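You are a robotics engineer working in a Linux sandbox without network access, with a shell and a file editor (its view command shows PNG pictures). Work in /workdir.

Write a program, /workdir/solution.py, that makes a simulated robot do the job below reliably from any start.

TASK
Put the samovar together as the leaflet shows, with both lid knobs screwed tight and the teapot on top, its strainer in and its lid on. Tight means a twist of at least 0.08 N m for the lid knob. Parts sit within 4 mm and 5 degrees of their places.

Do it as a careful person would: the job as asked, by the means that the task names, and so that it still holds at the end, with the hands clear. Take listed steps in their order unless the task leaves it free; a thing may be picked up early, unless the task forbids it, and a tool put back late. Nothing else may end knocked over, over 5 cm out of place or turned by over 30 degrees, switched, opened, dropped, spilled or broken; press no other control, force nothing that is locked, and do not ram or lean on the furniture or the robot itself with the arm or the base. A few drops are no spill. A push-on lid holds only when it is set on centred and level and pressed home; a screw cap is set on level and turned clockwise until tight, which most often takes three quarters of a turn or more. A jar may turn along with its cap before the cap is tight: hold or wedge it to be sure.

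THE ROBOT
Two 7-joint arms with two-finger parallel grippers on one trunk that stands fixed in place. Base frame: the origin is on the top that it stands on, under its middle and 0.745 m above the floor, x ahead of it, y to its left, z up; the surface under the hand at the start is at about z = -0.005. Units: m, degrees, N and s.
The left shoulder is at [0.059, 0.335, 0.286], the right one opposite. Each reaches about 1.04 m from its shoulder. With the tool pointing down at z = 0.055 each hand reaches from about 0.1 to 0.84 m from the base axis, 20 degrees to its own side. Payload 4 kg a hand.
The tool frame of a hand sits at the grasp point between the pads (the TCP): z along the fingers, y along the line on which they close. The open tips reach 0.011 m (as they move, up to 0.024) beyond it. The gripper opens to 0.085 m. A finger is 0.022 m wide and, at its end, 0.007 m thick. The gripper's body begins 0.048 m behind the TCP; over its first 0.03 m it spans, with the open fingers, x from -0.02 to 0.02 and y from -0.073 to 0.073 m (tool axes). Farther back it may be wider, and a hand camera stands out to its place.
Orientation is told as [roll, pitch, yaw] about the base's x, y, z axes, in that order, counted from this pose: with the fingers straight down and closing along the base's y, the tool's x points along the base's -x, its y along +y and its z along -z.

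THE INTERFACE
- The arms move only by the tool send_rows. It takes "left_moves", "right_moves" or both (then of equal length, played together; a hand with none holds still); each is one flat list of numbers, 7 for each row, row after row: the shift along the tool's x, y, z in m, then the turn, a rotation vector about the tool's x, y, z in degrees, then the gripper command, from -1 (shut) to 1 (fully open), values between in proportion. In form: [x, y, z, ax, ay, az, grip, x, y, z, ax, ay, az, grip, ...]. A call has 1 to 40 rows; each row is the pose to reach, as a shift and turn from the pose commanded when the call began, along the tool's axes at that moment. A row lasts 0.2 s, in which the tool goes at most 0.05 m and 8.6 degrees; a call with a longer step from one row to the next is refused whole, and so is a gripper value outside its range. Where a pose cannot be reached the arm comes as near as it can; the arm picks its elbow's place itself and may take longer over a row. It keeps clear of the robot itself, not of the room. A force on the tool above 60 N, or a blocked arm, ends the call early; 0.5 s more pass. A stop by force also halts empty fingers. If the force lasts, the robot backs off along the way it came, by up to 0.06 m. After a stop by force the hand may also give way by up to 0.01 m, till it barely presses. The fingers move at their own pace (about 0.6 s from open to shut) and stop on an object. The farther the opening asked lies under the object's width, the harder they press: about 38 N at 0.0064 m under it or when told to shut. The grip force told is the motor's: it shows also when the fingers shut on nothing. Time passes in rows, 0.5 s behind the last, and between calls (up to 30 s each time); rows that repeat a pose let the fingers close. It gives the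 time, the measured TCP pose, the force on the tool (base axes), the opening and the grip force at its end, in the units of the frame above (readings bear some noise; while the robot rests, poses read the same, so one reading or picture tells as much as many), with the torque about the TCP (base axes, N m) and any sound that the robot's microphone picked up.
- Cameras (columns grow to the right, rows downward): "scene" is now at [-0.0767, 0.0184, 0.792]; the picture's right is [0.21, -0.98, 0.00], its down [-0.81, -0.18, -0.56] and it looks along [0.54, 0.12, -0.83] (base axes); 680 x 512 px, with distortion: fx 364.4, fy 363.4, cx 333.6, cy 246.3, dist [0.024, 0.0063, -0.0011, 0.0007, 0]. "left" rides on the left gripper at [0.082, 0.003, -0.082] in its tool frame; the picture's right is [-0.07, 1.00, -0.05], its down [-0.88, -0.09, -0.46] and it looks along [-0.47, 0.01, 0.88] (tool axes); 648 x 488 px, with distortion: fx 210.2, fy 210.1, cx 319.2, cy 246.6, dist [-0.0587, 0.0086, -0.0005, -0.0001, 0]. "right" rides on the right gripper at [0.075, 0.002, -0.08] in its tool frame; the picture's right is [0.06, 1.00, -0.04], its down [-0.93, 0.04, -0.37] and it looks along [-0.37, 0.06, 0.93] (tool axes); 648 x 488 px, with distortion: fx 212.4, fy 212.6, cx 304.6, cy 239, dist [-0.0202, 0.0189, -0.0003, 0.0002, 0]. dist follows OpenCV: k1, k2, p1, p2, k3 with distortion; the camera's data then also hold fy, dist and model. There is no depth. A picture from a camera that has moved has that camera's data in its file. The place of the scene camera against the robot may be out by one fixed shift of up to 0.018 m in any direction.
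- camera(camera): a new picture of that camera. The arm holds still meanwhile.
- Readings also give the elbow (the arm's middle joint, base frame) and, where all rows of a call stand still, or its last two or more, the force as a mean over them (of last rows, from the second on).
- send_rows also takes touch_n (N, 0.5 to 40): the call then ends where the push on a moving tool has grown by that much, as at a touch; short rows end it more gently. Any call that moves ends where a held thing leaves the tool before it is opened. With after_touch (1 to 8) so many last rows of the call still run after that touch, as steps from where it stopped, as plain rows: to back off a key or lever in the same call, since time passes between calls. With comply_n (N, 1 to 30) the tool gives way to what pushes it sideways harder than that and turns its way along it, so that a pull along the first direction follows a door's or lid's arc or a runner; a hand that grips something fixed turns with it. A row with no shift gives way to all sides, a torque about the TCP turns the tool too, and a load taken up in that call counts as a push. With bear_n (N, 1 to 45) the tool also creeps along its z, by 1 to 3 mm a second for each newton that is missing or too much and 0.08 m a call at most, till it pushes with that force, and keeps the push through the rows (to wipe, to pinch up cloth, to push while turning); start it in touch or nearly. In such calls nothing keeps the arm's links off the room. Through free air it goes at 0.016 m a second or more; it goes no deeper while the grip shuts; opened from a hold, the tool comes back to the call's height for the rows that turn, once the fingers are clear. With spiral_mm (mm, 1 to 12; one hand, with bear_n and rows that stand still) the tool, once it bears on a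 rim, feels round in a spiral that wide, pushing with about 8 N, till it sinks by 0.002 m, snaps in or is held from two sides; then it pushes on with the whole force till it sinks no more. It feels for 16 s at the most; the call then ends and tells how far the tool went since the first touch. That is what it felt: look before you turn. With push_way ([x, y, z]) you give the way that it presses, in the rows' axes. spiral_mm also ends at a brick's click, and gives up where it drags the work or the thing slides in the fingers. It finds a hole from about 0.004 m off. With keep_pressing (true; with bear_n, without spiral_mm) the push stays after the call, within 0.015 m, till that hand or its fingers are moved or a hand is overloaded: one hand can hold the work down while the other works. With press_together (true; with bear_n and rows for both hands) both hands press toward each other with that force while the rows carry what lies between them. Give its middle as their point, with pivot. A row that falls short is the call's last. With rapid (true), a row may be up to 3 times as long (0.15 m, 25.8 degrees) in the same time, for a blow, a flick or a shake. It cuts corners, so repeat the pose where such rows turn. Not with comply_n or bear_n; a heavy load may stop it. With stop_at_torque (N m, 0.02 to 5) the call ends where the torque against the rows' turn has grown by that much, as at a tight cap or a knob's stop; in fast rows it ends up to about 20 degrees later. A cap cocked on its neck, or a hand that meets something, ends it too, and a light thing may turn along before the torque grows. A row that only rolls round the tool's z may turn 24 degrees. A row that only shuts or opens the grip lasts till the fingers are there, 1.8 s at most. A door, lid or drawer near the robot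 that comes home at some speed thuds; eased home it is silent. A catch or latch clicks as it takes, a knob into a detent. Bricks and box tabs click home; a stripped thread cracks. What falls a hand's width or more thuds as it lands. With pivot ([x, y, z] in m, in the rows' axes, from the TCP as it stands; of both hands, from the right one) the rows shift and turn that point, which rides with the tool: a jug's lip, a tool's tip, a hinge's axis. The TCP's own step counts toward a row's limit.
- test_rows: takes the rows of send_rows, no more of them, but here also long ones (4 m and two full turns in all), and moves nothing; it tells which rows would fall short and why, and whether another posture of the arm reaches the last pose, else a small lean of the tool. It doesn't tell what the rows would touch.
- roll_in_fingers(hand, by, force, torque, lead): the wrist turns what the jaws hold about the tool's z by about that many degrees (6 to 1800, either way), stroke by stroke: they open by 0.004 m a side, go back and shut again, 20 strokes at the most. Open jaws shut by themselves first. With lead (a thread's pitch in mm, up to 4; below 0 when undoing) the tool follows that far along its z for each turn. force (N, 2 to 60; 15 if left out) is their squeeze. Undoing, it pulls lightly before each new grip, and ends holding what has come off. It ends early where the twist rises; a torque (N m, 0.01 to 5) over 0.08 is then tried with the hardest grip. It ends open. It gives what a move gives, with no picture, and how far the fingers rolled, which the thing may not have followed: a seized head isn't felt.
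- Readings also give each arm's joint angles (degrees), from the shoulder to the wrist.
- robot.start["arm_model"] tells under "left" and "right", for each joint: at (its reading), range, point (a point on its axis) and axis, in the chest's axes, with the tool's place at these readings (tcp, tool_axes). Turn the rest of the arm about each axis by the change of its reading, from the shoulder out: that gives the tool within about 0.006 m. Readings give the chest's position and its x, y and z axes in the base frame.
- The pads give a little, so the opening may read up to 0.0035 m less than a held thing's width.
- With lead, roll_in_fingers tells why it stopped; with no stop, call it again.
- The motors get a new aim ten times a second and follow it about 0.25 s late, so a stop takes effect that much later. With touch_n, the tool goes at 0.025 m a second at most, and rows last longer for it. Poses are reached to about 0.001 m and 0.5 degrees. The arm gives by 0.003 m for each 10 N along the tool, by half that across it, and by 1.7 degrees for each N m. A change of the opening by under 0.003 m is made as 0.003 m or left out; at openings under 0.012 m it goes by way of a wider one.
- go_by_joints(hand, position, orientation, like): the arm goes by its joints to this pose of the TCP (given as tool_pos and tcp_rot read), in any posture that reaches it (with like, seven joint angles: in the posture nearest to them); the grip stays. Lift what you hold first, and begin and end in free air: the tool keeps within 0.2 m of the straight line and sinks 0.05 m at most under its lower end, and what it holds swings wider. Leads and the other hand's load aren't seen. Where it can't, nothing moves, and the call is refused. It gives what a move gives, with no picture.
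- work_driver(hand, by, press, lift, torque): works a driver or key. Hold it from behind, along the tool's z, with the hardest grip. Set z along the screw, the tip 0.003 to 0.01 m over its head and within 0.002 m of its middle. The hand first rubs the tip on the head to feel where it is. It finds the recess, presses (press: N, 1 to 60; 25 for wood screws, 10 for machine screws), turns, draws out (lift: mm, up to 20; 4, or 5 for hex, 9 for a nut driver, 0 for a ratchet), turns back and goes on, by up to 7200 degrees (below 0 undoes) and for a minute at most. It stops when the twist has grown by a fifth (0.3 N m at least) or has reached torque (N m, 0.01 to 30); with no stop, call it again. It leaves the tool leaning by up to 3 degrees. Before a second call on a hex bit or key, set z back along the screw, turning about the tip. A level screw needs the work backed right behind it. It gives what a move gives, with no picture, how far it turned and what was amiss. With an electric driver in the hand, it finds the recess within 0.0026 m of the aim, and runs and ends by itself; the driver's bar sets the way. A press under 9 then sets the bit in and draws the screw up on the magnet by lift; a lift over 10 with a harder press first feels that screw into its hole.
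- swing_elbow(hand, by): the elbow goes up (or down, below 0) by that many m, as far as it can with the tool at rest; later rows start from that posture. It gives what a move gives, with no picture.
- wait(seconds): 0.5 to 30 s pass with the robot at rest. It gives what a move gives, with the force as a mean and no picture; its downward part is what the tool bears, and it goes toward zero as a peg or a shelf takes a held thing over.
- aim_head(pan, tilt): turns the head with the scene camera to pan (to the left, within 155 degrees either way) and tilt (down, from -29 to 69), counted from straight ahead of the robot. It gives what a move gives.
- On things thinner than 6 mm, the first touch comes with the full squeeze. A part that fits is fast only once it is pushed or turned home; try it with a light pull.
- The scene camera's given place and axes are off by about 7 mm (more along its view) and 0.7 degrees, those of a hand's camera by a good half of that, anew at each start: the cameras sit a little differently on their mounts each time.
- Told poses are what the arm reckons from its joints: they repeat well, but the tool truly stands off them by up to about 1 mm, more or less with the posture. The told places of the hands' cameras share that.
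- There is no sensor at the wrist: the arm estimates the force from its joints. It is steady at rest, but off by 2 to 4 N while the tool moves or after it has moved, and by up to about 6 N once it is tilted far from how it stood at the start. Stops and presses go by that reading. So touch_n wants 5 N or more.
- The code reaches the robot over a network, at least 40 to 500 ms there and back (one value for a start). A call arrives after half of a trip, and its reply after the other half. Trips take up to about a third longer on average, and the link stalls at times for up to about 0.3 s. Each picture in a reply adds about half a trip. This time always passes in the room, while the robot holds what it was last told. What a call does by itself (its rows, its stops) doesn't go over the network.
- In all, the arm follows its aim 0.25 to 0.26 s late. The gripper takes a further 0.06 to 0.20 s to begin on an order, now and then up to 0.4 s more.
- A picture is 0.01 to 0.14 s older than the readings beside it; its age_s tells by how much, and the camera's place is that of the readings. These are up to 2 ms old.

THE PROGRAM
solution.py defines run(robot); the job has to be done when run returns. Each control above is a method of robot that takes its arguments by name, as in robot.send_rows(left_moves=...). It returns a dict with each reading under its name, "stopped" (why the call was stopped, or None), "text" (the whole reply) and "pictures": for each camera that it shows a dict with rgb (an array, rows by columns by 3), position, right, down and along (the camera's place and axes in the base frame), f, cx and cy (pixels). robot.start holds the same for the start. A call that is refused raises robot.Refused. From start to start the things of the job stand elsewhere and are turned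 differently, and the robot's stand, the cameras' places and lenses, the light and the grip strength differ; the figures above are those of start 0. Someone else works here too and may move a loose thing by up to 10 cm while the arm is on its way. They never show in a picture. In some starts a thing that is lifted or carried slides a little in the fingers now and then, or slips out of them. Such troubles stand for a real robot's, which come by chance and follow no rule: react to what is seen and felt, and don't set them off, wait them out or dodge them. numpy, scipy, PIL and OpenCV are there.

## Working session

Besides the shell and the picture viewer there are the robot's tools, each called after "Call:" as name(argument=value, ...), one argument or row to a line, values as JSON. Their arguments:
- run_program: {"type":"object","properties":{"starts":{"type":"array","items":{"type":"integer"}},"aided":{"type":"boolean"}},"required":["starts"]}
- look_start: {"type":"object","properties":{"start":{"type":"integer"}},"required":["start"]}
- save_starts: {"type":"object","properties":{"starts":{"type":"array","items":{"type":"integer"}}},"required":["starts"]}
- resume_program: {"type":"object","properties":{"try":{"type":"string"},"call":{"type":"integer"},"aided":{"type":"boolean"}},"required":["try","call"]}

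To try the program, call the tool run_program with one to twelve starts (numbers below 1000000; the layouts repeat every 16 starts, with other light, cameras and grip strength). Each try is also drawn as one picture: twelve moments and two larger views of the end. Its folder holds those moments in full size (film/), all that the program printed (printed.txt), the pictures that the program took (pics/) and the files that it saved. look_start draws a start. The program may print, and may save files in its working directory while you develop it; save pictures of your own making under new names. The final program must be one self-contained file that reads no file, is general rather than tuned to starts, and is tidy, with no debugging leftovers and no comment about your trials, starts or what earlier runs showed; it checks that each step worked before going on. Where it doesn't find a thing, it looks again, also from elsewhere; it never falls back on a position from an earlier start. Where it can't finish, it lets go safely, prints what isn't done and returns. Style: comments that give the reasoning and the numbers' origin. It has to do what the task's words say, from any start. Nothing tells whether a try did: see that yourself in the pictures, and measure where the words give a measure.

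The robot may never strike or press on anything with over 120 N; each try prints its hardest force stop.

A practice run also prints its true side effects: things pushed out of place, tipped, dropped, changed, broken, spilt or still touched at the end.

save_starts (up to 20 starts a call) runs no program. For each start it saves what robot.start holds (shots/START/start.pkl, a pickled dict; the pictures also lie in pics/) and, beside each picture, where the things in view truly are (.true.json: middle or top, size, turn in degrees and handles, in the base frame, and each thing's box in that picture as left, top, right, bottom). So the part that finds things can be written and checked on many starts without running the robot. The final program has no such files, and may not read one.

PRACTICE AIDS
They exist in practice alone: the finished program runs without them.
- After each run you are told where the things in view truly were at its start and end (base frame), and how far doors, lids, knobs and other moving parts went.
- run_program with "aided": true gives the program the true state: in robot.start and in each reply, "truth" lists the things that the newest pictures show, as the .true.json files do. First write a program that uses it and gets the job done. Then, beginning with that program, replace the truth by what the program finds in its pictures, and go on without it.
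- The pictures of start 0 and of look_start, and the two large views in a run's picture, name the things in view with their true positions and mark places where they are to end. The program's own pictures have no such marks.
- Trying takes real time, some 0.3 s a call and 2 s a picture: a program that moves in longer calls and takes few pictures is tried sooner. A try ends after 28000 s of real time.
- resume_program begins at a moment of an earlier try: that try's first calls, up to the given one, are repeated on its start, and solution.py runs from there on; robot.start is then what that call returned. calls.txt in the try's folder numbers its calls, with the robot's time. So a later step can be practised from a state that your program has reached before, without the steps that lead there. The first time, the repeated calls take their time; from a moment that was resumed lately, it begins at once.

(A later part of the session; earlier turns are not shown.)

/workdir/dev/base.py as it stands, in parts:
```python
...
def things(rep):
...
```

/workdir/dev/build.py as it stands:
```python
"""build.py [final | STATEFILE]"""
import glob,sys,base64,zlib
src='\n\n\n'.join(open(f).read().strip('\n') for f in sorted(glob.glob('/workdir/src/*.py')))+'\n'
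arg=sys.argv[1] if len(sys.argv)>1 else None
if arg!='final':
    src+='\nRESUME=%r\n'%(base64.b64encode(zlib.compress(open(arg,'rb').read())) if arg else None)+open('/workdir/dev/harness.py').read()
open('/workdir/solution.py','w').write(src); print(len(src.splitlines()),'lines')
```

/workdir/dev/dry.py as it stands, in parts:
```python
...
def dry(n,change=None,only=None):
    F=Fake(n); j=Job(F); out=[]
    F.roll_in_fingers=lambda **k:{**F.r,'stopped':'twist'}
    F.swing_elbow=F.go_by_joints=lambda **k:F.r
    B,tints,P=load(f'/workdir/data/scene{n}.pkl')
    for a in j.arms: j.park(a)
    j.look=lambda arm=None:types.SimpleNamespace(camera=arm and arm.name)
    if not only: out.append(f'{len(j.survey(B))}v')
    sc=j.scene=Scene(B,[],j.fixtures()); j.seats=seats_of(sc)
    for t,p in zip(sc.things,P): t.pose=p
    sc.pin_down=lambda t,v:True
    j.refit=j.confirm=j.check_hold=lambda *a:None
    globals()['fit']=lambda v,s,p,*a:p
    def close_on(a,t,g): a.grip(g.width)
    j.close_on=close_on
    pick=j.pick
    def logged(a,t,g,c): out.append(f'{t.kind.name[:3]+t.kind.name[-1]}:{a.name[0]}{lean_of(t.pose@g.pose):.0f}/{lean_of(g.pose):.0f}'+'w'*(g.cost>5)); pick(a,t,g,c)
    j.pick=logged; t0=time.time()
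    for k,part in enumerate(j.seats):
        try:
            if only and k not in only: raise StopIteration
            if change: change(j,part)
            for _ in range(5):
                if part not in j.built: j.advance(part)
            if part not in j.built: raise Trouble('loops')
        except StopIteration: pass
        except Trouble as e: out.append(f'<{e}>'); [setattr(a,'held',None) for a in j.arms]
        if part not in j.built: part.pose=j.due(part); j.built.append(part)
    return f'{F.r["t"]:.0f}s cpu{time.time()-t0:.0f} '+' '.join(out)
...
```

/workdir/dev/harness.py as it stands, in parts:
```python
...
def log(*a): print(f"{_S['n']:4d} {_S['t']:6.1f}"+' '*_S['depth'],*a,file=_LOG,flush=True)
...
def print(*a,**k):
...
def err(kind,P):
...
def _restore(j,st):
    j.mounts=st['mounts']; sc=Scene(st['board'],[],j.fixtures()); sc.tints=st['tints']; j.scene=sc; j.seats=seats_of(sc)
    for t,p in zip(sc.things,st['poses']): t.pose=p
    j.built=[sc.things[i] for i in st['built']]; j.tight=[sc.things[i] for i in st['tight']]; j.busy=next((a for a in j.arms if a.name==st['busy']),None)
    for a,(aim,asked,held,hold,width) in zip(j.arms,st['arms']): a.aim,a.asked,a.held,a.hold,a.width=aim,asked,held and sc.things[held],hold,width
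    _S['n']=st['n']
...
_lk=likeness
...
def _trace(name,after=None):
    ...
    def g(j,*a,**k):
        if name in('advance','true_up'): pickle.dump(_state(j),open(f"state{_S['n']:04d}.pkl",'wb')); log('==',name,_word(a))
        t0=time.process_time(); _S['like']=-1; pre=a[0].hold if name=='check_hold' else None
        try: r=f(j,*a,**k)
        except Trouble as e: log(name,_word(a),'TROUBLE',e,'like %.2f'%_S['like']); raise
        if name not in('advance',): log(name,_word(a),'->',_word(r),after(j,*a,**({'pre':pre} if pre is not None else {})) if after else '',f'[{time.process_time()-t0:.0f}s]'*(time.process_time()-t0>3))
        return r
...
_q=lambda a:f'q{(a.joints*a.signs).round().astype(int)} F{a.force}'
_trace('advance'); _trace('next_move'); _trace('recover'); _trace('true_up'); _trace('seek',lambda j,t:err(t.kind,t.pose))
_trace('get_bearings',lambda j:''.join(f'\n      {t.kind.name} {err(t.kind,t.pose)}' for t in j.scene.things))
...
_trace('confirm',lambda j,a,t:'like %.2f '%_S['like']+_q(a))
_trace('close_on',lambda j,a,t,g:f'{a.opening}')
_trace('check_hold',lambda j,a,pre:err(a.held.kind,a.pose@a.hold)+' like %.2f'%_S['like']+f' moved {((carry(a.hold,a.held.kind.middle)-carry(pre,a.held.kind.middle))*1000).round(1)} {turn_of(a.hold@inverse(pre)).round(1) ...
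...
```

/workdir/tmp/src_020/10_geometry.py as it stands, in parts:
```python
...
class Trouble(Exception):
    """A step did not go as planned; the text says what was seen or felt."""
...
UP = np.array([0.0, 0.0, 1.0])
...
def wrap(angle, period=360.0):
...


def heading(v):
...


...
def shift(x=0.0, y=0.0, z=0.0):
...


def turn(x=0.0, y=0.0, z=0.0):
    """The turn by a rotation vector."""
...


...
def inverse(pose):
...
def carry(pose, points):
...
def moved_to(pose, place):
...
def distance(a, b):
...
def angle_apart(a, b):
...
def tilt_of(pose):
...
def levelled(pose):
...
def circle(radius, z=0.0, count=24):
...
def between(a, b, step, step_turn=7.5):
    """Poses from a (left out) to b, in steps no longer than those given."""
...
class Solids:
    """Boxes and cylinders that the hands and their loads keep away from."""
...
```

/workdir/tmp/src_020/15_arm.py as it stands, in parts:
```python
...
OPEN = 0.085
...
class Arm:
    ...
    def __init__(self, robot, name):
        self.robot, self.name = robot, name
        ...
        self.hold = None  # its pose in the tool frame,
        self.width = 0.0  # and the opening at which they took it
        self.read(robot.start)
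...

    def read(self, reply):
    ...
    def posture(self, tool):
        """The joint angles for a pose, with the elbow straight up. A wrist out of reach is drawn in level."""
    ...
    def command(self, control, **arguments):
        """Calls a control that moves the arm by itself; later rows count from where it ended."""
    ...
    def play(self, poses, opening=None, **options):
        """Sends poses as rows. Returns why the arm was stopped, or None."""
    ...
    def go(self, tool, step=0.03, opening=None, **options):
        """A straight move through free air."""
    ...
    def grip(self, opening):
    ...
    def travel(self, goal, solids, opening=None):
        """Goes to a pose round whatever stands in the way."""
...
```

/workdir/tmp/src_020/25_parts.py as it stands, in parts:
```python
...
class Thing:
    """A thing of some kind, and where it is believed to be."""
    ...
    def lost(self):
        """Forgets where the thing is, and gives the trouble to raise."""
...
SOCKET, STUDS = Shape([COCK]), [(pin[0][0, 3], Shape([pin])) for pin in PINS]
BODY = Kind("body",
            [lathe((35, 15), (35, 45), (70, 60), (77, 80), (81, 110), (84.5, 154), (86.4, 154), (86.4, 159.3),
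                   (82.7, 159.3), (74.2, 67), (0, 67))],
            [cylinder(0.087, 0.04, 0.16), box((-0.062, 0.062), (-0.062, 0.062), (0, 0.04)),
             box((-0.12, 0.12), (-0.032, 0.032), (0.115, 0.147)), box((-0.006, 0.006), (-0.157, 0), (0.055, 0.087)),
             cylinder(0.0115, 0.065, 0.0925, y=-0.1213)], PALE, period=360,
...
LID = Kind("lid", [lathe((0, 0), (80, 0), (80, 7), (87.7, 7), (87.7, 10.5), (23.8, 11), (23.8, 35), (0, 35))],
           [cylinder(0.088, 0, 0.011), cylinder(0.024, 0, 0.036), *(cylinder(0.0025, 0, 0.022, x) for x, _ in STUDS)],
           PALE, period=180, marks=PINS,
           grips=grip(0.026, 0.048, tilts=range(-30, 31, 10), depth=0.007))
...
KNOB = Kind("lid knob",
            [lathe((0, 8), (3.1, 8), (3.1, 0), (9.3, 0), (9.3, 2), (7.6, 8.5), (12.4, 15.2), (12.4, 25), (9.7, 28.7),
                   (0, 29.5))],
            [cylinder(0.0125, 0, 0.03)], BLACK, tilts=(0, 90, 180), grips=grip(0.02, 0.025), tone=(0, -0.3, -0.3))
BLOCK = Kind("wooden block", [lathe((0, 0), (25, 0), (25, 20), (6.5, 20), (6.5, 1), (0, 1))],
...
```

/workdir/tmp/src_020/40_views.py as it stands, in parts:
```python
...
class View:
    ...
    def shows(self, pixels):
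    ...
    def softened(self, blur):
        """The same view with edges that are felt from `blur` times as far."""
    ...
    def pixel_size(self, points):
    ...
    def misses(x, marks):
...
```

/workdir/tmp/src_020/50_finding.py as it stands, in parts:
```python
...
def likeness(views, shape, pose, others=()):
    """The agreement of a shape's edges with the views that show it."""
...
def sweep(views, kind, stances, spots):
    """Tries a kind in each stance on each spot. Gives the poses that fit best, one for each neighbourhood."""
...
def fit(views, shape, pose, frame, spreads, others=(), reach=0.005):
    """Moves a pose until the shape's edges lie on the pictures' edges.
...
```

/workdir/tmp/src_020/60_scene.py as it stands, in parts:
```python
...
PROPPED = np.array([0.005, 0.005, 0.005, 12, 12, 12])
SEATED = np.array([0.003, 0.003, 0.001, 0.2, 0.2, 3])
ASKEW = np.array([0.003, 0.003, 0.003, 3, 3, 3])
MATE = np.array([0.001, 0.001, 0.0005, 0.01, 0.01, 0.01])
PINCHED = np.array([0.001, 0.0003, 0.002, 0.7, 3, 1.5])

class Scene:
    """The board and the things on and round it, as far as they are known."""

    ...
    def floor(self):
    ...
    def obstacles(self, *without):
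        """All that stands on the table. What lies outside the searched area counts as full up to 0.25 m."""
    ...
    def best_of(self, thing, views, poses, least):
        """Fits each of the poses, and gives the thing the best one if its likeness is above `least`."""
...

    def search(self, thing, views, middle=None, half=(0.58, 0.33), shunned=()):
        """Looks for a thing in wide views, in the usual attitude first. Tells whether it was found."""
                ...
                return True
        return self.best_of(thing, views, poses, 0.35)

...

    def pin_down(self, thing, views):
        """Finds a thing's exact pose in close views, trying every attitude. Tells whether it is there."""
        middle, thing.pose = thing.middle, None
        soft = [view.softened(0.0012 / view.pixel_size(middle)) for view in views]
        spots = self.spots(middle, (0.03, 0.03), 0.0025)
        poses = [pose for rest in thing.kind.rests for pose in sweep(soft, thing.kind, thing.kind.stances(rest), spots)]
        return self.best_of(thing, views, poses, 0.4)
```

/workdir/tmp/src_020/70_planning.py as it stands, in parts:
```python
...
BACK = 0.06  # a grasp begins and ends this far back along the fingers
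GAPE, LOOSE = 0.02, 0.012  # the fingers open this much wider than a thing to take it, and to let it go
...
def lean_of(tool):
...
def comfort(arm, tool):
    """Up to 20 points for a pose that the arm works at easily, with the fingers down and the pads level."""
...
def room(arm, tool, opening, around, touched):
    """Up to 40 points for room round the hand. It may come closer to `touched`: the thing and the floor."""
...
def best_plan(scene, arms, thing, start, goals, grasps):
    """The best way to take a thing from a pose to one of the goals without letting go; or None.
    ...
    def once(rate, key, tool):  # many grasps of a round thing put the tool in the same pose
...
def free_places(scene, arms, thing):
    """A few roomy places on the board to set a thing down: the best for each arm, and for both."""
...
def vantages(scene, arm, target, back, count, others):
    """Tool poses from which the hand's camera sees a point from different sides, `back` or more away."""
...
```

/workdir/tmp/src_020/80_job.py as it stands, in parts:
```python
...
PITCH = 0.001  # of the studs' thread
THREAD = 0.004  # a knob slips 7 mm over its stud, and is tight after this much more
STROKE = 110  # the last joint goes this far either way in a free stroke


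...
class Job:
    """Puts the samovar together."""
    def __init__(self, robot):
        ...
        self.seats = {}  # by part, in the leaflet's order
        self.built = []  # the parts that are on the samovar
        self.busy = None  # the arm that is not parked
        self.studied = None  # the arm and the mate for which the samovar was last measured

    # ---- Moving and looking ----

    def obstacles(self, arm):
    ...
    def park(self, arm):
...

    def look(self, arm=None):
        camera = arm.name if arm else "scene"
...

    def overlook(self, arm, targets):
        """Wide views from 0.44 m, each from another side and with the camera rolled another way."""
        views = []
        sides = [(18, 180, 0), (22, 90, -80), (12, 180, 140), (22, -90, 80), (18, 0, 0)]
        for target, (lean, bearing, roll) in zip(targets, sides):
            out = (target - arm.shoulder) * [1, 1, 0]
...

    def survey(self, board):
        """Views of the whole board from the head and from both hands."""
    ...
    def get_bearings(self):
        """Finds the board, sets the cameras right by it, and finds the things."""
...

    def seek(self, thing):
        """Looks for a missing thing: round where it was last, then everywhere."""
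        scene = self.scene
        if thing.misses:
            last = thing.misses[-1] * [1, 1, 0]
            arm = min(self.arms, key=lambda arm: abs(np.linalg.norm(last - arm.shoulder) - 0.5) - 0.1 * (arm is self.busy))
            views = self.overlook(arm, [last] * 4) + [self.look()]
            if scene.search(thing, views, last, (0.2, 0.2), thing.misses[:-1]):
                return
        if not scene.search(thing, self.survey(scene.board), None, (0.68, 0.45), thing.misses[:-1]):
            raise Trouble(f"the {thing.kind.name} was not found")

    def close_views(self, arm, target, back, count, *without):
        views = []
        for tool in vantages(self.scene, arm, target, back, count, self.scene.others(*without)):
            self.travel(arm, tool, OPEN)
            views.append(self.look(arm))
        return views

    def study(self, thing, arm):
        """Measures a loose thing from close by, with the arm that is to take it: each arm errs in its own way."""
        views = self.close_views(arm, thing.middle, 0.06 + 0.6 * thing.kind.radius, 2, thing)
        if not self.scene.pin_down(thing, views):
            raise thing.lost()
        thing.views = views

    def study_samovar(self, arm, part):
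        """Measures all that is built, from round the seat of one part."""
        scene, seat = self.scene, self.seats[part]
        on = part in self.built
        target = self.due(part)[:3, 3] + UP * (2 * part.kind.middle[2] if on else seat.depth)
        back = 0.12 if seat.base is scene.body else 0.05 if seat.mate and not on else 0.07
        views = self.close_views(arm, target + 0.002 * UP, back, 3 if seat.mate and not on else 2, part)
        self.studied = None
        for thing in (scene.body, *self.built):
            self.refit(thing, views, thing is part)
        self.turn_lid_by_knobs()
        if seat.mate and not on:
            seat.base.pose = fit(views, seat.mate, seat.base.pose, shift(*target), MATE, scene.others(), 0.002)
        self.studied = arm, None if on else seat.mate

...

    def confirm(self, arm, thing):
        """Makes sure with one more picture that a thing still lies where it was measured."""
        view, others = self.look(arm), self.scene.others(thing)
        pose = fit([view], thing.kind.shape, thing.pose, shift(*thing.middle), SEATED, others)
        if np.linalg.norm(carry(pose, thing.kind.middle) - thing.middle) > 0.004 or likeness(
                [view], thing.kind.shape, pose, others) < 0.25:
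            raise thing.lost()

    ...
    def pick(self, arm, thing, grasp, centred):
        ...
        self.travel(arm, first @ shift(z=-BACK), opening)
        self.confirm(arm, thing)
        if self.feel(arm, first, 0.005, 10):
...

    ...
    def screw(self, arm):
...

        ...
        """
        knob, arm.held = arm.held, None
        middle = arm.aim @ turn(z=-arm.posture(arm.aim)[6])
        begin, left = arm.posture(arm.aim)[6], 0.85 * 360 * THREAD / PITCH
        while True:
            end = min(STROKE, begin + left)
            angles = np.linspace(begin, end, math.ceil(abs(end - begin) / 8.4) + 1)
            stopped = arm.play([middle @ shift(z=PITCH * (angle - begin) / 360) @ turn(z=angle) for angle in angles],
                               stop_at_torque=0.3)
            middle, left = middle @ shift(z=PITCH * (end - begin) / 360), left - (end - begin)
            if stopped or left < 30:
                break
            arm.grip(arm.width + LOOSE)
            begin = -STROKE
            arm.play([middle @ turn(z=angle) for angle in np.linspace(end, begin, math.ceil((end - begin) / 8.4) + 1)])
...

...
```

```bash
cd /workdir; python3 - <<'EOF'
import re
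p='src/80_job.py'; s=open(p).read()
head=s[:s.index('    def seek(self, thing):')]
head=head.replace('''THREAD = 0.004  # a knob slips 7 mm over its stud, and is tight after this much more
STROKE = 110  # the last joint goes this far either way in a free stroke
''','''THREAD = 0.0035  # a knob slips 8 mm over its stud, and is tight after this much more
''')
head=head.replace('''        self.built = []  # the parts that are on the samovar
''','''        self.built = []  # the parts that are on the samovar
        self.tight = set()  # the knobs that have been felt to come tight
        self.goes = collections.Counter()  # how often each part has been set on
''').replace('''        self.studied = None  # the arm and the mate for which the samovar was last measured
''','''        self.studied = None  # the arm and the mate for which the samovar was last measured
        # Wide views come from these sides in turn: the camera's lean, its bearing and its roll.
        self.sides = collections.deque([(18, 180, 0), (22, 90, -80), (12, 180, 140), (22, -90, 80), (18, 0, 0)])
''').replace('''        sides = [(18, 180, 0), (22, 90, -80), (12, 180, 140), (22, -90, 80), (18, 0, 0)]
''','').replace('zip(targets, sides)','zip(targets, self.sides)')
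head=head.replace('''    def look(self, arm=None):''','''    def handiest(self, place):
        """The arm that has a place nearest to the middle of its reach; in doubt the one at work."""
        return min(self.arms, key=lambda arm: abs(math.dist(place, arm.shoulder) - 0.55) - 0.15 * (arm is self.busy))

    def look(self, arm=None):''')
tail='''    def seek(self, thing):
        """Looks for a missing thing from new sides: round where it was last, then everywhere.

        A place where it has been missed twice holds something that only looks like it.
        """
        scene, shunned = self.scene, thing.misses[:-1]
        self.sides.rotate(2)
        if thing.misses:
            last = thing.misses[-1] * [1, 1, 0]
            views = self.overlook(self.handiest(last), [last] * 4) + [self.look()]
            if scene.search(thing, views, last, (0.2, 0.2), shunned):
                return
        if not scene.search(thing, self.survey(scene.board), None, (0.68, 0.45), shunned, 0.25):
            raise Trouble(f"the {thing.kind.name} was not found")

    def close_views(self, arm, target, back, count, *without):
        views = []
        for tool in vantages(self.scene, arm, target, back, count, self.scene.others(*without)):
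            self.travel(arm, tool, OPEN)
            views.append(self.look(arm))
        return views

    def study(self, arm, thing):
        """Measures a loose thing from close by, with the arm that is to take it: each arm errs in its own way."""
        views = self.close_views(arm, thing.middle, 0.06 + 0.6 * thing.kind.radius, 2, thing)
        if not (self.scene.pin_down(thing, views) or self.scene.pin_askew(thing, views)):
            raise thing.lost()
        thing.views = views

    def study_seat(self, arm, part):
        """Measures the samovar from round the place where a part is to go."""
        scene, seat = self.scene, self.seats[part]
        target = self.due(part)[:3, 3] + UP * seat.depth
        back = 0.12 if seat.base is scene.body else 0.05 if seat.mate else 0.07
        views = self.close_views(arm, target + 0.002 * UP, back, 3 if seat.mate else 2, part)
        self.refit(views)
        if seat.mate:
            seat.base.pose = fit(views, seat.mate, seat.base.pose, shift(*target), MATE, scene.others(), 0.002)
        self.studied = arm, seat.mate

    def inspect(self, arm, part):
        """Measures a part that has been set on. One that hangs askew counts as loose again."""
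        scene, kind = self.scene, part.kind
        back = 0.12 if self.seats[part].base is scene.body else 0.07
        views = self.close_views(arm, carry(self.due(part), 2 * kind.middle), back, 2, part)
        self.refit(views, part)
        if not scene.pin_askew(part, views):
            raise part.lost()
        part.views, self.studied = views, (arm, None)
        off = part.middle - carry(self.due(part), kind.middle)
        if max(abs(off[2]) / 0.004, tilt_of(part.pose) / 5, math.hypot(*off[:2]) / 0.008) > self.leeway(part):
            self.built.remove(part)
            raise Trouble(f"the {kind.name} hangs askew")
        self.level(part, views)
        self.turn_lid_by_knobs()

    def refit(self, views, *without):
        """Fits the samovar again, from the bottom up."""
        body = self.scene.body
        if not self.level(body, views):
            raise body.lost()
        for part in self.built:
            if part not in without:
                self.level(part, views)
        self.turn_lid_by_knobs()

    def level(self, thing, views):
        """Fits a thing that is known to sit level on its seat; what it bears moves along. Tells whether it shows."""
        shape, others, pose = thing.kind.shape, self.scene.others(thing), levelled(thing.pose)
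        pose[2, 3] = (self.due(thing) if thing in self.seats else self.scene.board)[2, 3]
        for reach in (0.008, 0.003) if thing.kind is BODY else (0.004,):
            pose = fit(views, shape, pose, shift(*thing.middle), SEATED, others, reach)
        if likeness(views, shape, pose, others) < 0.4:
            return False
        riders = [thing]
        for part in self.built:
            if self.seats[part].base in riders:
                riders.append(part)
                part.pose = shift(*(pose - thing.pose)[:2, 3]) @ part.pose
        thing.pose = pose
        return True

    def turn_lid_by_knobs(self):
        """Once a knob is on, it shows the lid's turn better than the studs do."""
        lid = self.scene.lid
        ways = [(knob.middle - lid.middle) * self.seats[knob].place[0] for knob in self.tight if knob.views]
        if ways:
            lid.pose = lid.pose @ turn(z=wrap(heading(sum(ways)) - heading(lid.pose[:, 0])))

    # ---- Planning ----

    def due(self, part):
        """Where a part belongs: level on its base, and turned as the body is."""
        base, place = self.seats[part][:2]
        return shift(*carry(levelled(base.pose), place)) @ turn(z=heading(self.scene.body.pose[:, 0]))

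    def leeway(self, part):
        """A part that measures a little off each time it is set on is rather measured amiss than set amiss."""
        return 1 + 0.4 * max(self.goes[part] - 1, 0)

    def sits(self, part):
        """Whether a part has been seen in its place, well within the task's 4 mm and 5 degrees."""
        if part not in self.built:
            return False
        if any(self.seats[other].base is part and other.kind is not KNOB for other in self.built):
            return True  # it was, before the next part went on top
        if not part.views or part.kind is KNOB:
            return bool(part.views) and part in self.tight
        off = inverse(self.due(part)) @ part.pose
        turned = wrap(heading(off[:, 0]), part.kind.period) if part.kind.period else 0
        return max(math.hypot(*off[:2, 3]) / 0.0033, abs(turned) / 2.7) < self.leeway(part)

    def next_move(self, part):
        """Plans a part's next move, and tells whether it ends on the samovar.

        A part that cannot go straight to its seat is first stood on the board; one that is upside down
        is laid on its side before that. The hand leans 45 degrees one way to take it and the other to leave it.
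        """
        scene, kind = self.scene, part.kind
        arms = [(arm, 8 * (arm is self.busy)) for arm in self.arms]
        # A knob has to be held along its axis to be screwed on.
        grasps = [grasp for grasp in kind.grips if kind is not KNOB or lean_of(grasp.pose) < 1]
        goals, places = [(self.due(part), 0)], free_places(scene, self.arms, part)
        for rest in [rest for rest in kind.rests if tilt_of(rest) < 95] + [None]:
            plan = best_plan(scene, arms, part, part.pose, goals, grasps)
            if plan or rest is None:
                return plan, rest is kind.rests[0]
            stops = [place @ turn(z=yaw) @ rest for place in places
                     for yaw in range(0, 360 if tilt_of(rest) > 5 else kind.period or 1, 45)]
            onward = [best_plan(scene, arms, part, stop, goals, grasps) for stop in stops]
            goals = [(stop, plan.worth) for stop, plan in zip(stops, onward) if plan]
            goals = sorted(goals, key=lambda goal: -goal[1])[:8]
            grasps, places = kind.grips, [shift(*goal[:2, 3], places[0][2, 3]) for goal, _ in goals[:2]]
            if not goals:
                return None, False

    def prepare(self, part):
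        """Plans a part's next move on what the arm that makes it has measured itself."""
        for _ in range(6):
            plan, last = self.next_move(part)
            arm = plan.arm if plan else self.handiest(part.middle)
            if plan and last and part not in self.built and self.studied != (arm, self.seats[part].mate):
                self.study_seat(arm, part)
            elif not part.views or plan and part.views[0].camera != arm.name:
                (self.inspect if part in self.built else self.study)(arm, part)
            else:
                break
        if not plan:
            part.views = []
            raise Trouble(f"no hand can take the {part.kind.name} where it lies")
        return plan, last

    # ---- Handling ----

    def feel(self, arm, tool, step, force):
        """Moves straight to a pose, or to the first touch on the way. Tells whether it touched."""
        stopped = arm.play(between(arm.aim, tool, step), touch_n=force)
        if stopped and "force" not in stopped:
            raise Trouble(f"the {arm.name} arm stopped: {stopped}")
        return bool(stopped)

    def confirm(self, view, thing, others):
        """Makes sure with one more picture that a thing is still where it was measured."""
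        pose = fit([view], thing.kind.shape, thing.pose, shift(*thing.middle), SEATED, others)
        if distance(pose, thing.pose) > 0.0045 or likeness([view], thing.kind.shape, pose, others) < 0.3:
            raise thing.lost()

    def close_on(self, arm, thing, grasp):
        arm.grip(0)
        if abs(arm.opening - grasp.width) > 0.0035:
            raise Trouble(f"the fingers shut to {arm.opening * 1000:.0f} mm on the {thing.kind.name}")

    def pick(self, arm, thing, grasp, centred):
        """Takes hold of a thing. If it has to be `centred`, it is first pinched crosswise."""
        scene, tool, opening = self.scene, thing.pose @ grasp.pose, grasp.width + GAPE
        first = tool
        if centred:
            solids = Solids(scene.obstacles(thing)), Solids(scene.floor())
            worths = {side: comfort(arm, tool @ turn(z=side))
                      + min(room(arm, tool @ turn(z=side * share), opening, *solids) for share in (0.3, 0.6, 1))
                      for side in (-90, 90)}
            if max(worths.values()) > -math.inf:
                first = tool @ turn(z=max(worths, key=worths.get))
        thing.views = []
        self.travel(arm, first @ shift(z=-BACK), opening)
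        self.confirm(self.look(arm), thing, scene.others(thing))
        arm.width = opening - LOOSE
        if self.feel(arm, first, 0.005, 10):
            raise Trouble(f"the fingers met something on their way to the {thing.kind.name}")
        self.confirm(self.look(arm), thing, scene.others(thing))
        if first is not tool:
            self.close_on(arm, thing, grasp)
            arm.grip(grasp.width + LOOSE)
            arm.go(tool)
        self.close_on(arm, thing, grasp)
        arm.held, arm.hold, arm.width = thing, inverse(grasp.pose), arm.opening

    def bring(self, arm, goal, height):
        """Lifts the held thing and brings it over a goal."""
        arm.go(shift(z=0.045) @ arm.aim, 0.012)
        self.travel(arm, shift(z=height + 0.015) @ goal @ inverse(arm.hold))

    def check_hold(self, arm):
        """Sees how the thing now sits in the fingers; it may have slid on the way."""
        view, thing = self.look(arm), arm.held
        pose = arm.pose @ arm.hold
        for reach in (0.008, 0.003):
            pose = fit([view], thing.kind.shape, pose, arm.pose @ shift(z=0.015), PINCHED, (), reach)
        if abs(arm.opening - arm.width) > 0.0035 or likeness([view], thing.kind.shape, pose) < 0.3:
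            raise Trouble(f"the {thing.kind.name} does not sit in the fingers as it should")
        arm.hold = inverse(arm.pose) @ pose
        return view

    def lower(self, arm, goal, height):
        """Lowers the held thing from a height to its goal, by touch. Gives how far short of it it stopped."""
        tool = goal @ inverse(arm.hold)
        arm.go(shift(z=height + 0.003) @ tool, 0.003)
        tool = shift(*(arm.aim - arm.pose)[:2, 3]) @ tool  # friction keeps the arm up to 1 mm off its aim
        arm.go(shift(z=height + 0.002) @ tool)
        self.feel(arm, shift(z=-0.0015) @ tool, 0.002, 6)
        return (arm.pose @ arm.hold)[2, 3] - goal[2, 3]

    def let_go(self, arm):
        """Opens the fingers and draws them back."""
        if arm.held:
            arm.held.pose, arm.held = arm.pose @ arm.hold, None
        width, arm.width = arm.width, None
        arm.grip(width + LOOSE)
        arm.go(arm.aim @ shift(z=-BACK), 0.012)

    def set_down(self, arm, goal):
        """Sets the held thing down on the board."""
        self.bring(arm, goal, 0.003)
        self.check_hold(arm)
        if self.lower(arm, goal, 0.003) > 0.005:
            raise Trouble(f"the {arm.held.kind.name} met something over the board")
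        self.let_go(arm)

    def seat(self, arm, goal):
        """Sets the held part on the samovar. Where it stops on a rim, it is lifted and tried a little aside."""
        scene, part = self.scene, arm.held
        depth = self.seats[part].depth
        if part.kind is KNOB:
            goal, depth = shift(z=THREAD) @ goal, depth - THREAD
        self.bring(arm, goal, depth)
        view = self.check_hold(arm)
        if not self.built:  # the bare body is a loose thing too
            self.confirm(view, scene.body, [Thing(part.kind, arm.pose @ arm.hold)])
        asides = [*circle(0.0009, 0, 6), *circle(0.0017, 0, 12)] if part.kind is KNOB else circle(0.0015, 0, 5)
        for aside in [np.zeros(3), *asides]:
            if self.lower(arm, shift(*aside) @ goal, depth) < 0.004 * self.leeway(part):
                self.built.append(part)
                return
        raise Trouble(f"the {part.kind.name} does not go down to its seat")

    def screw(self, arm):
        """Screws down the knob between the fingers, which takes three turns.

        The wrist is asked for twice the task's 0.08 N m, since the arm only estimates it.
        A twist that comes too early is believed when it comes again at once.
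        """
        knob, arm.held, rolled = arm.held, None, 0
        knob.pose = self.due(knob)
        while knob not in self.tight:
            reply = arm.command("roll_in_fingers", by=1440, force=20, torque=0.16, lead=PITCH * 1000)
            if "twist" not in (reply["stopped"] or ""):
                raise Trouble(f"the knob did not come tight ({reply['stopped'] or 'no twist in four turns'})")
            rolled += reply["fingers rolled"]
            if rolled > 900 or reply["fingers rolled"] < min(rolled, 30):
                self.tight.add(knob)
        # The twist turns the loose lid a degree or two. A pinch along its rim draws the knob back in line.
        lid = moved_to(self.due(self.scene.lid), self.scene.lid.pose[:3, 3])
        place = min((carry(lid, (x, 0, 0)) for x, _ in STUDS), key=lambda stud: math.dist(stud, knob.middle))
        arm.grip(arm.width + LOOSE)
        tools = [arm.aim @ turn(z=wrap(heading(arm.aim[:, 0]) - heading(lid[:, 0]) + flip)) for flip in (0, 180)]
        tool = min(tools, key=lambda tool: abs(arm.posture(tool)[6]) + angle_apart(arm.aim, tool))
        arm.go(moved_to(tool, (*place[:2], tool[2, 3])))
        arm.grip(arm.width - 0.002)

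    # ---- The steps ----

    def advance(self, part):
        """Makes a part's next move toward its place."""
        body = self.scene.body
        if body.pose is None:
            self.seek(body)
            for other in self.built:
                other.pose, other.views = self.due(other), []
        if part.pose is None:
            self.seek(part)
        if part in self.built and not part.views:
            return self.inspect(self.busy or self.handiest(part.middle), part)
        (_, arm, grasp, goal), last = self.prepare(part)
        self.pick(arm, part, grasp, last and part.kind is KNOB)
        if not last:
            return self.set_down(arm, goal)
        self.studied = None
        self.goes[part] += 1
        if part not in self.built:
            self.seat(arm, goal)
        elif part.kind is not KNOB:  # it is only a little off, and is set right without leaving its seat
            self.lower(arm, nearest_alike(part.kind, goal, part.pose), 0)
        if part.kind is KNOB:
            self.screw(arm)
        self.let_go(arm)

    def recover(self):
        """After a trouble: gets the hand empty and clear, and notes what has to be looked at again."""
        arm, self.studied = self.busy, None
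        self.built = [part for part in self.built if part.pose is not None]
        self.tight &= set(self.built)
        if arm is None or arm.width is None:
            return
        thing = arm.held
        if thing:
            arm.grip(0)
        if thing and arm.opening > 0.002:  # still held, but maybe not as it was: back where it came from, by touch
            self.bring(arm, thing.pose, 0.02)
            self.feel(arm, thing.pose @ inverse(arm.hold), 0.003, 7)
        elif thing:
            self.note_fall(thing, arm.pose @ arm.hold)
            arm.held, arm.width = None, -LOOSE  # shut fingers are least likely to catch on it
        self.let_go(arm)

    def note_fall(self, thing, pose):
        """A thing has slipped out. From over its seat it may have fallen into it, and it may have hit others."""
        thing.pose = pose
        if math.dist(pose[:2, 3], self.scene.body.pose[:2, 3]) < 0.2:
            for part in self.built:
                part.views = []
        if math.dist(pose[:2, 3], self.due(thing)[:2, 3]) < 0.025:
            thing.pose = moved_to(levelled(pose), self.due(thing)[:3, 3])
            self.built += [thing] * (thing not in self.built)
        else:
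            thing.lost()

    def assemble(self):
        """Works on the first part that does not sit, until all do or one has used up its tries."""
        self.get_bearings()
        tries, troubled = collections.Counter(), False
        while part := next((part for part in self.seats if not self.sits(part)), None):
            tries[part] += 1
            if tries[part] > 16:
                raise Trouble(f"the {part.kind.name} could not be put in its place")
            try:
                if troubled:
                    self.recover()
                    troubled = False
                else:
                    self.advance(part)
            except Trouble as trouble:
                print(f"Trying again: {trouble}.")
                troubled = True

    def run(self):
        for step in (self.assemble, self.recover, lambda: self.busy and self.park(self.busy)):
            try:
                step()
            except Trouble as trouble:
                print(f"Stopped: {trouble}.")
        undone = [part.kind.name for part in self.seats if not self.sits(part)] if self.seats else ["everything"]
        print(f"Not done: {', '.join(undone)}." if undone else "The samovar is put together.")


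def run(robot):
    Job(robot).run()
'''
open(p,'w').write(head+tail)

p='src/60_scene.py'; s=open(p).read()
s=s.replace('SEATED = np.array([0.003, 0.003, 0.001, 0.2, 0.2, 3])','SEATED = np.array([0.003, 0.003, 0.00005, 0.03, 0.03, 3])')
s=s.replace('half=(0.58, 0.33), shunned=()):','half=(0.58, 0.33), shunned=(), least=0.35):').replace('return self.best_of(thing, views, poses, 0.35)','return self.best_of(thing, views, poses, least)')
s=s[:s.index('    def pin_down')]+'''    def pin_down(self, thing, views):
        """Finds a thing's exact pose in close views, trying every attitude. Tells whether it is there."""
        soft = [view.softened(0.0012 / view.pixel_size(thing.middle)) for view in views]
        spots = self.spots(thing.middle, (0.03, 0.03), 0.0025)
        poses = [pose for rest in thing.kind.rests for pose in sweep(soft, thing.kind, thing.kind.stances(rest), spots)]
        return self.best_of(thing, views, poses, 0.4)

    def pin_askew(self, thing, views):
        """The same for a thing that may hang on a rim, up to 2 cm and 25 degrees from where it is expected."""
        kind, others = thing.kind, self.others(thing)

        def fitted(pose):
            for reach in (0.008, 0.003):
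                pose = fit(views, kind.shape, pose, shift(*carry(pose, kind.middle)), ASKEW, others, reach)
            return likeness(views, kind.shape, pose, others), pose

        found = [fitted(thing.pose)]
        if found[0][0] < 0.47:
            soft = [view.softened(0.0015 / view.pixel_size(thing.middle)) for view in views]
            stances = [turn(*way) @ moved_to(thing.pose, 0) @ shift(*-kind.middle)
                       for way in (np.zeros(3), *circle(12, 0, 6), *circle(24, 0, 12))]
            spots = thing.middle + 0.003 * np.array(list(itertools.product(range(-7, 8), repeat=3)))
            found += map(fitted, sweep(soft, kind, stances, spots))
        score, pose = max(found, key=lambda one: one[0])
        if score > 0.4:
            thing.pose = pose
        return score > 0.4
'''
open(p,'w').write(s)

p='src/15_arm.py'; s=open(p).read()
s=s.replace("self.width = 0.0  # and the opening at which they took it","self.width = None  # and its width, for as long as the fingers are round it")
open(p,'w').write(s)
p='src/25_parts.py'; s=open(p).read()
s=s.replace("grips=grip(0.02, 0.025), tone=(0, -0.3, -0.3))","tone=(0, -0.3, -0.3),\n            grips=grip(0.02, 0.025) + grip(0.0165, 0.025, tilts=(-150, -135, -120, 120, 135, 150)))")
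open(p,'w').write(s)
EOF
```

```text
(no output)
```

```bash
cd /workdir; python3 - <<'EOF'
p='src/80_job.py'; s=open(p).read()
def rep(a,b):
    global s
    assert s.count(a)==1,(s.count(a),a)
    s=s.replace(a,b)
rep('''        """Where a part belongs: level on its base, and turned as the body is."""
        base, place = self.seats[part][:2]
        return shift(*carry(levelled(base.pose), place)) @ turn(z=heading(self.scene.body.pose[:, 0]))
''','''        """Where a part belongs: level on its base, and turned as the body is or so that it looks the same."""
        base, place = self.seats[part][:2]
        yaw = heading(self.scene.body.pose[:, 0])
        if part in self.built:
            own = heading(part.pose[:, 0])
            yaw = own + wrap(yaw - own, part.kind.period) if part.kind.period else own
        return shift(*carry(levelled(base.pose), place)) @ turn(z=yaw)
''')
rep('''        if part not in self.built:
            return False
        if any(''','''        if part not in self.built or self.scene.body.pose is None:
            return False
        if any(''')
rep('''        turned = wrap(heading(off[:, 0]), part.kind.period) if part.kind.period else 0
        return max(math.hypot(*off[:2, 3]) / 0.0033, abs(turned) / 2.7) < self.leeway(part)
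''','''        return max(math.hypot(*off[:2, 3]) / 0.0033, abs(heading(off[:, 0])) / 2.7) < self.leeway(part)
''')
a=s.index('    def confirm('); b=s.index('    def close_on(')
s=s[:a]+'''    def confirm(self, arm, thing):
        """Makes sure with one more picture that a thing is still where it was measured."""
        if not still_there(self.look(arm), thing, self.scene.others(thing)):
            raise Trouble(f"the {thing.kind.name} has shifted") if thing in self.built else thing.lost()

'''+s[b:]
s=s.replace('self.confirm(self.look(arm), thing, scene.others(thing))','self.confirm(arm, thing)')
rep('''        if not self.built:  # the bare body is a loose thing too
            self.confirm(view, scene.body, [Thing(part.kind, arm.pose @ arm.hold)])
''','''        if not self.built and not still_there(view, scene.body, [Thing(part.kind, arm.pose @ arm.hold)]):
            raise Trouble("the body has shifted")  # while it is bare, it is a loose thing like the others
''')
a=s.index('        knob, arm.held, rolled ='); b=s.index('        tools = [arm.aim @ turn(z=wrap')
s=s[:a]+'''        knob, arm.held = arm.held, None
        knob.pose = self.due(knob)
        for again in range(3):
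            reply = arm.command("roll_in_fingers", by=1440, force=20, torque=0.16, lead=PITCH * 1000)
            if "twist" in (reply["stopped"] or "") and (reply["fingers rolled"] > 900 or again):
                break
        else:
            raise Trouble("the knob did not come tight")
        self.tight.add(knob)
        # The twist turns the loose lid a degree or two. A pinch along its rim draws the knob back in line.
        lid = self.due(self.scene.lid)
        place = carry(lid, self.seats[knob].place)
'''+s[b:]
rep("A twist that comes too early is believed when it comes again at once.","A twist that comes too early is only believed when it comes again.")
rep('self.lower(arm, nearest_alike(part.kind, goal, part.pose), 0)','self.lower(arm, self.due(part), 0)')
rep('''            self.screw(arm)
        self.let_go(arm)
''','''            self.screw(arm)
        self.let_go(arm)
        for knob in self.tight if part.kind is LID else ():
            knob.pose = self.due(knob)
''')
a=s.index('        thing = arm.held\n        if thing:\n            arm.grip(0)'); b=s.index('    def note_fall')
s=s[:a]+'''        thing = arm.held
        if thing:
            arm.grip(0)
            if arm.opening < 0.002:
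                arm.held = arm.width = None
                return self.note_fall(thing, arm.pose @ arm.hold)
            # It is still held, but maybe not as it was: it goes back where it came from, by touch.
            self.bring(arm, thing.pose, 0.02)
            self.feel(arm, thing.pose @ inverse(arm.hold), 0.003, 7)
        self.let_go(arm)

'''+s[b:]
a=s.index('    def assemble(')
s=s[:a]+'''    def undone(self):
        return [part for part in self.seats if not self.sits(part)]

    def assemble(self):
        """Works on the first part that does not sit, until all do or one has used up its moves."""
        self.get_bearings()
        moves = collections.Counter()
        while self.undone():
            part = self.undone()[0]
            moves[part] += 1
            if moves[part] > 16:
                raise Trouble(f"the {part.kind.name} could not be put in its place")
            if not attempt(self.advance, part) and not any(attempt(self.recover) for _ in range(3)):
                raise Trouble("the hand could not be got free")


def attempt(step, *arguments):
    """Tells whether a step went through without trouble."""
    try:
        step(*arguments)
    except Trouble as trouble:
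        print(f"Trouble: {trouble}.")
        return False
    return True


def run(robot):
    job = Job(robot)
    attempt(job.assemble)
    if job.busy and attempt(job.recover):
        attempt(job.park, job.busy)
    undone = ", ".join(part.kind.name for part in job.undone()) if job.seats else "all steps"
    print(f"Not done: {undone}." if undone else "The samovar is put together.")
'''
open(p,'w').write(s)

p='src/60_scene.py'; s=open(p).read()
rep('''class Scene:''','''def still_there(view, thing, others):
    """Whether a close view bears out a thing's pose, to the few mm that a single one can tell."""
    pose = fit([view], thing.kind.shape, thing.pose, shift(*thing.middle), SEATED, others)
    return distance(pose, thing.pose) < 0.005 and likeness([view], thing.kind.shape, pose, others) > 0.3


class Scene:''')
open(p,'w').write(s)

p='dev/harness.py'; s=open(p).read()
a=s.index("_trace('advance');"); b=s.index("_trace('close_on'")
s=s[:a]+'''_trace('advance'); _trace('prepare'); _trace('recover'); _trace('note_fall',lambda j,t,p:f'at {p[:3,3]}'); _trace('seek',lambda j,t:err(t.kind,t.pose)+' like %.2f'%_S['like'])
_trace('get_bearings',lambda j:''.join(f'\\n      {t.kind.name} {err(t.kind,t.pose)}' for t in j.scene.things))
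_trace('study',lambda j,a,t:err(t.kind,t.pose)+' like %.2f'%_lk(t.views,t.kind.shape,t.pose,j.scene.others(t)))
_trace('level',lambda j,t,v:err(t.kind,t.pose)+' like %.2f'%_S['like'])
def _offs(j): return ' '.join('%s:%.1f/%.1f'%(t.kind.name[:3],1000*math.hypot(*o[:2,3]),heading(o[:,0])) for t in j.built for o in [inverse(j.due(t))@t.pose])
_trace('study_seat',lambda j,a,p:'base '+err(j.seats[p].base.kind,j.seats[p].base.pose))
_trace('inspect',lambda j,a,p:_offs(j))
_pa=Scene.pin_askew
def _pin(s,t,v,*a):
    r=_pa(s,t,v,*a); log('pin_askew',t.kind.name,r,err(t.kind,t.pose),'like %.2f'%_lk(v,t.kind.shape,t.pose,s.others(t))); return r
Scene.pin_askew=_pin
_st=still_there
def still_there(v,t,o):
    r=_st(v,t,o); P=fit([v],t.kind.shape,t.pose,shift(*t.middle),SEATED,o); log('still_there',t.kind.name,r,'%.1f mm like %.2f'%(1000*distance(P,t.pose),_lk([v],t.kind.shape,P,o))); return r
'''+s[b:]
s=s.replace("_trace('close_on',lambda j,a,t,g:f'{a.opening}')","_trace('close_on',lambda j,a,t,g:f'{a.opening} '+_q(a))")
s=s.replace("j.tight=[sc.things[i] for i in st['tight']];","j.tight={sc.things[i] for i in st['tight']};\n    for t in j.built[:-1]: t.views=[collections.namedtuple('V','camera')('old')]\n   ")
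s=s.replace("in('advance','true_up')","=='advance'")
open(p,'w').write(s)

p='dev/dry.py'; s=open(p).read()
s=s.replace("{**F.r,'stopped':'twist'}","{**F.r,'stopped':'twist','fingers rolled':1000}")
s=s.replace("sc.pin_down=lambda t,v:True","sc.pin_down=sc.pin_askew=lambda *a:True; globals()['still_there']=lambda *a:True")
s=s.replace("j.refit=j.confirm=j.check_hold=lambda *a:None","j.refit=j.level=j.check_hold=lambda *a:None")
s=s.replace("""            for _ in range(5):
                if part not in j.built: j.advance(part)
            if part not in j.built: raise""","""            for _ in range(6):
                if not j.sits(part): j.advance(part)
            if not j.sits(part): raise""")
s=s.replace("    j.close_on=close_on\n","    j.close_on=close_on; lower=j.lower; j.lower=lambda a,g,h:lower(a,shift(z=0.0015)@g,h)\n")
open(p,'w').write(s)
EOF
export OMP_NUM_THREADS=1 OPENBLAS_NUM_THREADS=1; (python3 dev/dry.py 11 > tmp/d1.txt 2>&1 &) ; python3 dev/dry.py 9; sleep 25; cat tmp/d1.txt
```

```text
9 445s cpu24 11v tape:r1/0w lidd:r0/0 lidb:r45/45 lidb:r0/0 lidb:r45/45 lidb:r0/0 cron:r0/0 teat:r0/0 strr:r15/15 tead:r0/0
11 441s cpu39 11v tape:r0/0w lidd:r0/0 lidb:r45/135 lidb:r45/45 lidb:r0/0 lidb:r30/60 lidb:r0/0 cron:r1/0 teat:r1/0 strr:r15/15 tead:r0/0
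```

```bash
cd /workdir; python3 dev/build.py; (for i in $(seq 1 12); do sleep 120; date; top -bn1 | head -14 | tail -8; ls runs | tail -4; done > tmp/top.txt 2>&1 &)
```

```text
1844 lines
```

Call:
run_program(
  starts=[107,98,108,104],
  aided=true,
)

```text
start 107: the program ran to its end; ended at 873 s after 334 calls; force stops 0; side effects: none; picture: runs/021_start107/film.png
truly, at the start (base frame, m): tap handle middle [0.525, 0.119, 0.038], turned -172.0 degrees; samovar lid middle [0.6, -0.2, 0.024], turned 57.0 degrees; samovar crown middle [0.382, 0.269, 0.031], turned 8.0 degrees; dotted teapot middle [0.223, 0.119, 0.042], turned 124.0 degrees; tea strainer middle [0.755, -0.141, 0.026], turned -130.0 degrees; teapot lid middle [0.279, 0.331, 0.021], turned 46.0 degrees; lid knob middle [0.664, 0.053, 0.012], turned 16.0 degrees; lid knob middle [0.704, -0.077, 0.019], turned 103.0 degrees; samovar body middle [0.425, -0.014, 0.086], turned 138.0 degrees; wooden block middle [0.434, 0.152, 0.016], turned -132.0 degrees; blue board middle [0.441, 0.003, 0.002], turned 138.0 degrees; samovar leaflet middle [0.463, -0.447, 0.13], turned 143.0 degrees
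truly, at the end (base frame, m): tap handle middle [0.483, 0.049, 0.11], turned 137.0 degrees; samovar lid middle [0.402, -0.041, 0.177], turned 137.0 degrees; samovar crown middle [0.403, -0.041, 0.194], turned -42.0 degrees; dotted teapot middle [0.403, -0.041, 0.239], turned 138.0 degrees; tea strainer middle [0.404, -0.041, 0.265], turned -105.0 degrees; teapot lid middle [0.404, -0.041, 0.292], turned 11.0 degrees; lid knob middle [0.356, 0.001, 0.185], turned 97.0 degrees; lid knob middle [0.448, -0.083, 0.184], turned -119.0 degrees; samovar leaflet middle [0.463, -0.447, 0.13], turned 143.0 degrees; gherkin middle [0.051, -0.581, 0.165], turned -92.0 degrees; gherkin middle [0.035, -0.556, 0.166], turned -52.0 degrees; open gherkin jar middle [0.031, -0.576, 0.176], turned -132.0 degrees; gherkin middle [0.01, -0.571, 0.168], turned -12.0 degrees
The samovar is put together.

start 98: the program ran to its end; ended at 949 s after 334 calls; force stops 0; side effects: samovar cover is still touched; picture: runs/021_start98/film.png
truly, at the start (base frame, m): tap handle middle [0.516, 0.159, 0.032], turned -39.0 degrees; samovar lid middle [0.53, -0.218, 0.018], turned -35.0 degrees; samovar crown middle [0.34, 0.215, 0.025], turned 107.0 degrees; dotted teapot middle [0.175, 0.123, 0.036], turned -60.0 degrees; tea strainer middle [0.719, -0.163, 0.019], turned 169.0 degrees; teapot lid middle [0.299, 0.402, 0.011], turned 174.0 degrees; lid knob middle [0.604, 0.087, 0.006], turned 74.0 degrees; lid knob middle [0.633, 0.027, 0.012], turned 8.0 degrees; samovar body middle [0.407, 0.017, 0.08], turned 129.0 degrees; samovar leaflet middle [0.377, -0.399, 0.123], turned 127.0 degrees; wooden block middle [0.442, 0.18, 0.01], turned -141.0 degrees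; blue board middle [0.426, 0.032, -0.005], turned 129.0 degrees
truly, at the end (base frame, m): tap handle middle [0.474, 0.071, 0.104], turned -51.0 degrees; samovar lid middle [0.378, -0.006, 0.171], turned -51.0 degrees; samovar crown middle [0.379, -0.007, 0.188], turned 20.0 degrees; dotted teapot middle [0.376, -0.006, 0.233], turned 128.0 degrees; tea strainer middle [0.376, -0.007, 0.258], turned -170.0 degrees; teapot lid middle [0.294, 0.352, 0.128], turned 177.0 degrees; lid knob middle [0.339, 0.042, 0.178], turned 177.0 degrees; lid knob middle [0.417, -0.054, 0.178], turned -154.0 degrees; wooden block middle [0.442, 0.18, 0.01], turned -141.0 degrees; samovar body middle [0.407, 0.017, 0.08], turned 129.0 degrees; blue board middle [0.426, 0.032, -0.005], turned 129.0 degrees
Trouble: the teapot lid does not go down to its seat.
Trouble: the right arm stopped: the arm fell short.
Trouble: the right arm stopped: the arm fell short.
Trouble: the right arm stopped: the arm fell short.
Trouble: the hand could not be got free.
Trouble: the right arm stopped: the arm fell short.
Not done: teapot lid.

start 108: the program ran to its end; ended at 801 s after 300 calls; force stops 0; side effects: none; picture: runs/021_start108/film.png
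truly, at the start (base frame, m): tap handle middle [0.411, 0.274, 0.041], turned -112.0 degrees; samovar lid middle [0.572, -0.154, 0.027], turned 114.0 degrees; samovar crown middle [0.319, 0.223, 0.034], turned -81.0 degrees; dotted teapot middle [0.193, 0.08, 0.045], turned 155.0 degrees; tea strainer middle [0.307, 0.351, 0.028], turned -7.0 degrees; teapot lid middle [0.728, -0.057, 0.023], turned 72.0 degrees; lid knob middle [0.54, 0.105, 0.021], turned 149.0 degrees; lid knob middle [0.744, -0.243, 0.012], turned 91.0 degrees; samovar body middle [0.42, 0.008, 0.089], turned 137.0 degrees; blue board middle [0.436, 0.026, 0.004], turned 137.0 degrees; wooden block middle [0.432, 0.174, 0.019], turned -133.0 degrees
truly, at the end (base frame, m): tap handle middle [0.48, 0.071, 0.113], turned -44.0 degrees; samovar lid middle [0.396, -0.017, 0.18], turned 136.0 degrees; samovar crown middle [0.397, -0.018, 0.197], turned -142.0 degrees; dotted teapot middle [0.397, -0.017, 0.242], turned 139.0 degrees; tea strainer middle [0.398, -0.017, 0.267], turned -25.0 degrees; teapot lid middle [0.399, -0.018, 0.294], turned 95.0 degrees; lid knob middle [0.441, -0.06, 0.187], turned -121.0 degrees; lid knob middle [0.351, 0.026, 0.187], turned -109.0 degrees; gherkin middle [0.034, -0.55, 0.167], turned -93.0 degrees; samovar leaflet middle [0.399, -0.378, 0.132], turned 126.0 degrees; gherkin middle [0.019, -0.525, 0.169], turned -53.0 degrees; open gherkin jar middle [0.013, -0.545, 0.179], turned -133.0 degrees; gherkin middle [-0.007, -0.539, 0.17], turned -13.0 degrees
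The samovar is put together.

start 104: the program ran to its end; ended at 862 s after 357 calls; force stops 0; side effects: none; picture: runs/021_start104/film.png
truly, at the start (base frame, m): tap handle middle [0.249, 0.358, 0.023], turned 147.0 degrees; samovar lid middle [0.754, 0.089, 0.018], turned -35.0 degrees; samovar crown middle [0.28, 0.244, 0.025], turned 151.0 degrees; dotted teapot middle [0.276, 0.077, 0.036], turned -114.0 degrees; tea strainer middle [0.855, 0.303, 0.019], turned -130.0 degrees; teapot lid middle [0.122, 0.2, 0.005], turned -116.0 degrees; lid knob middle [0.478, 0.298, 0.012], turned 144.0 degrees; lid knob middle [0.536, 0.315, 0.012], turned -150.0 degrees; samovar body middle [0.519, 0.145, 0.08], turned 177.0 degrees; blue board middle [0.52, 0.169, -0.005], turned 177.0 degrees; wooden block middle [0.421, 0.28, 0.01], turned -93.0 degrees
truly, at the end (base frame, m): tap handle middle [0.523, 0.231, 0.104], turned 177.0 degrees; samovar lid middle [0.518, 0.11, 0.171], turned -3.0 degrees; samovar crown middle [0.519, 0.109, 0.188], turned 116.0 degrees; dotted teapot middle [0.518, 0.109, 0.233], turned 177.0 degrees; tea strainer middle [0.519, 0.109, 0.258], turned -141.0 degrees; teapot lid middle [0.519, 0.109, 0.285], turned 64.0 degrees; lid knob middle [0.58, 0.106, 0.178], turned -139.0 degrees; lid knob middle [0.456, 0.113, 0.178], turned 85.0 degrees; gherkin middle [0.546, -0.548, 0.161], turned 27.0 degrees; tin lid middle [0.498, -0.656, 0.115], turned -93.0 degrees; gherkin middle [0.556, -0.521, 0.16], turned -13.0 degrees; open gherkin jar middle [0.564, -0.539, 0.17], turned -93.0 degrees; gherkin middle [0.573, -0.558, 0.157], turned -93.0 degrees; gherkin middle [0.583, -0.531, 0.158], turned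 -53.0 degrees
Trouble: the lid knob is not where it was.
The samovar is put together.
```

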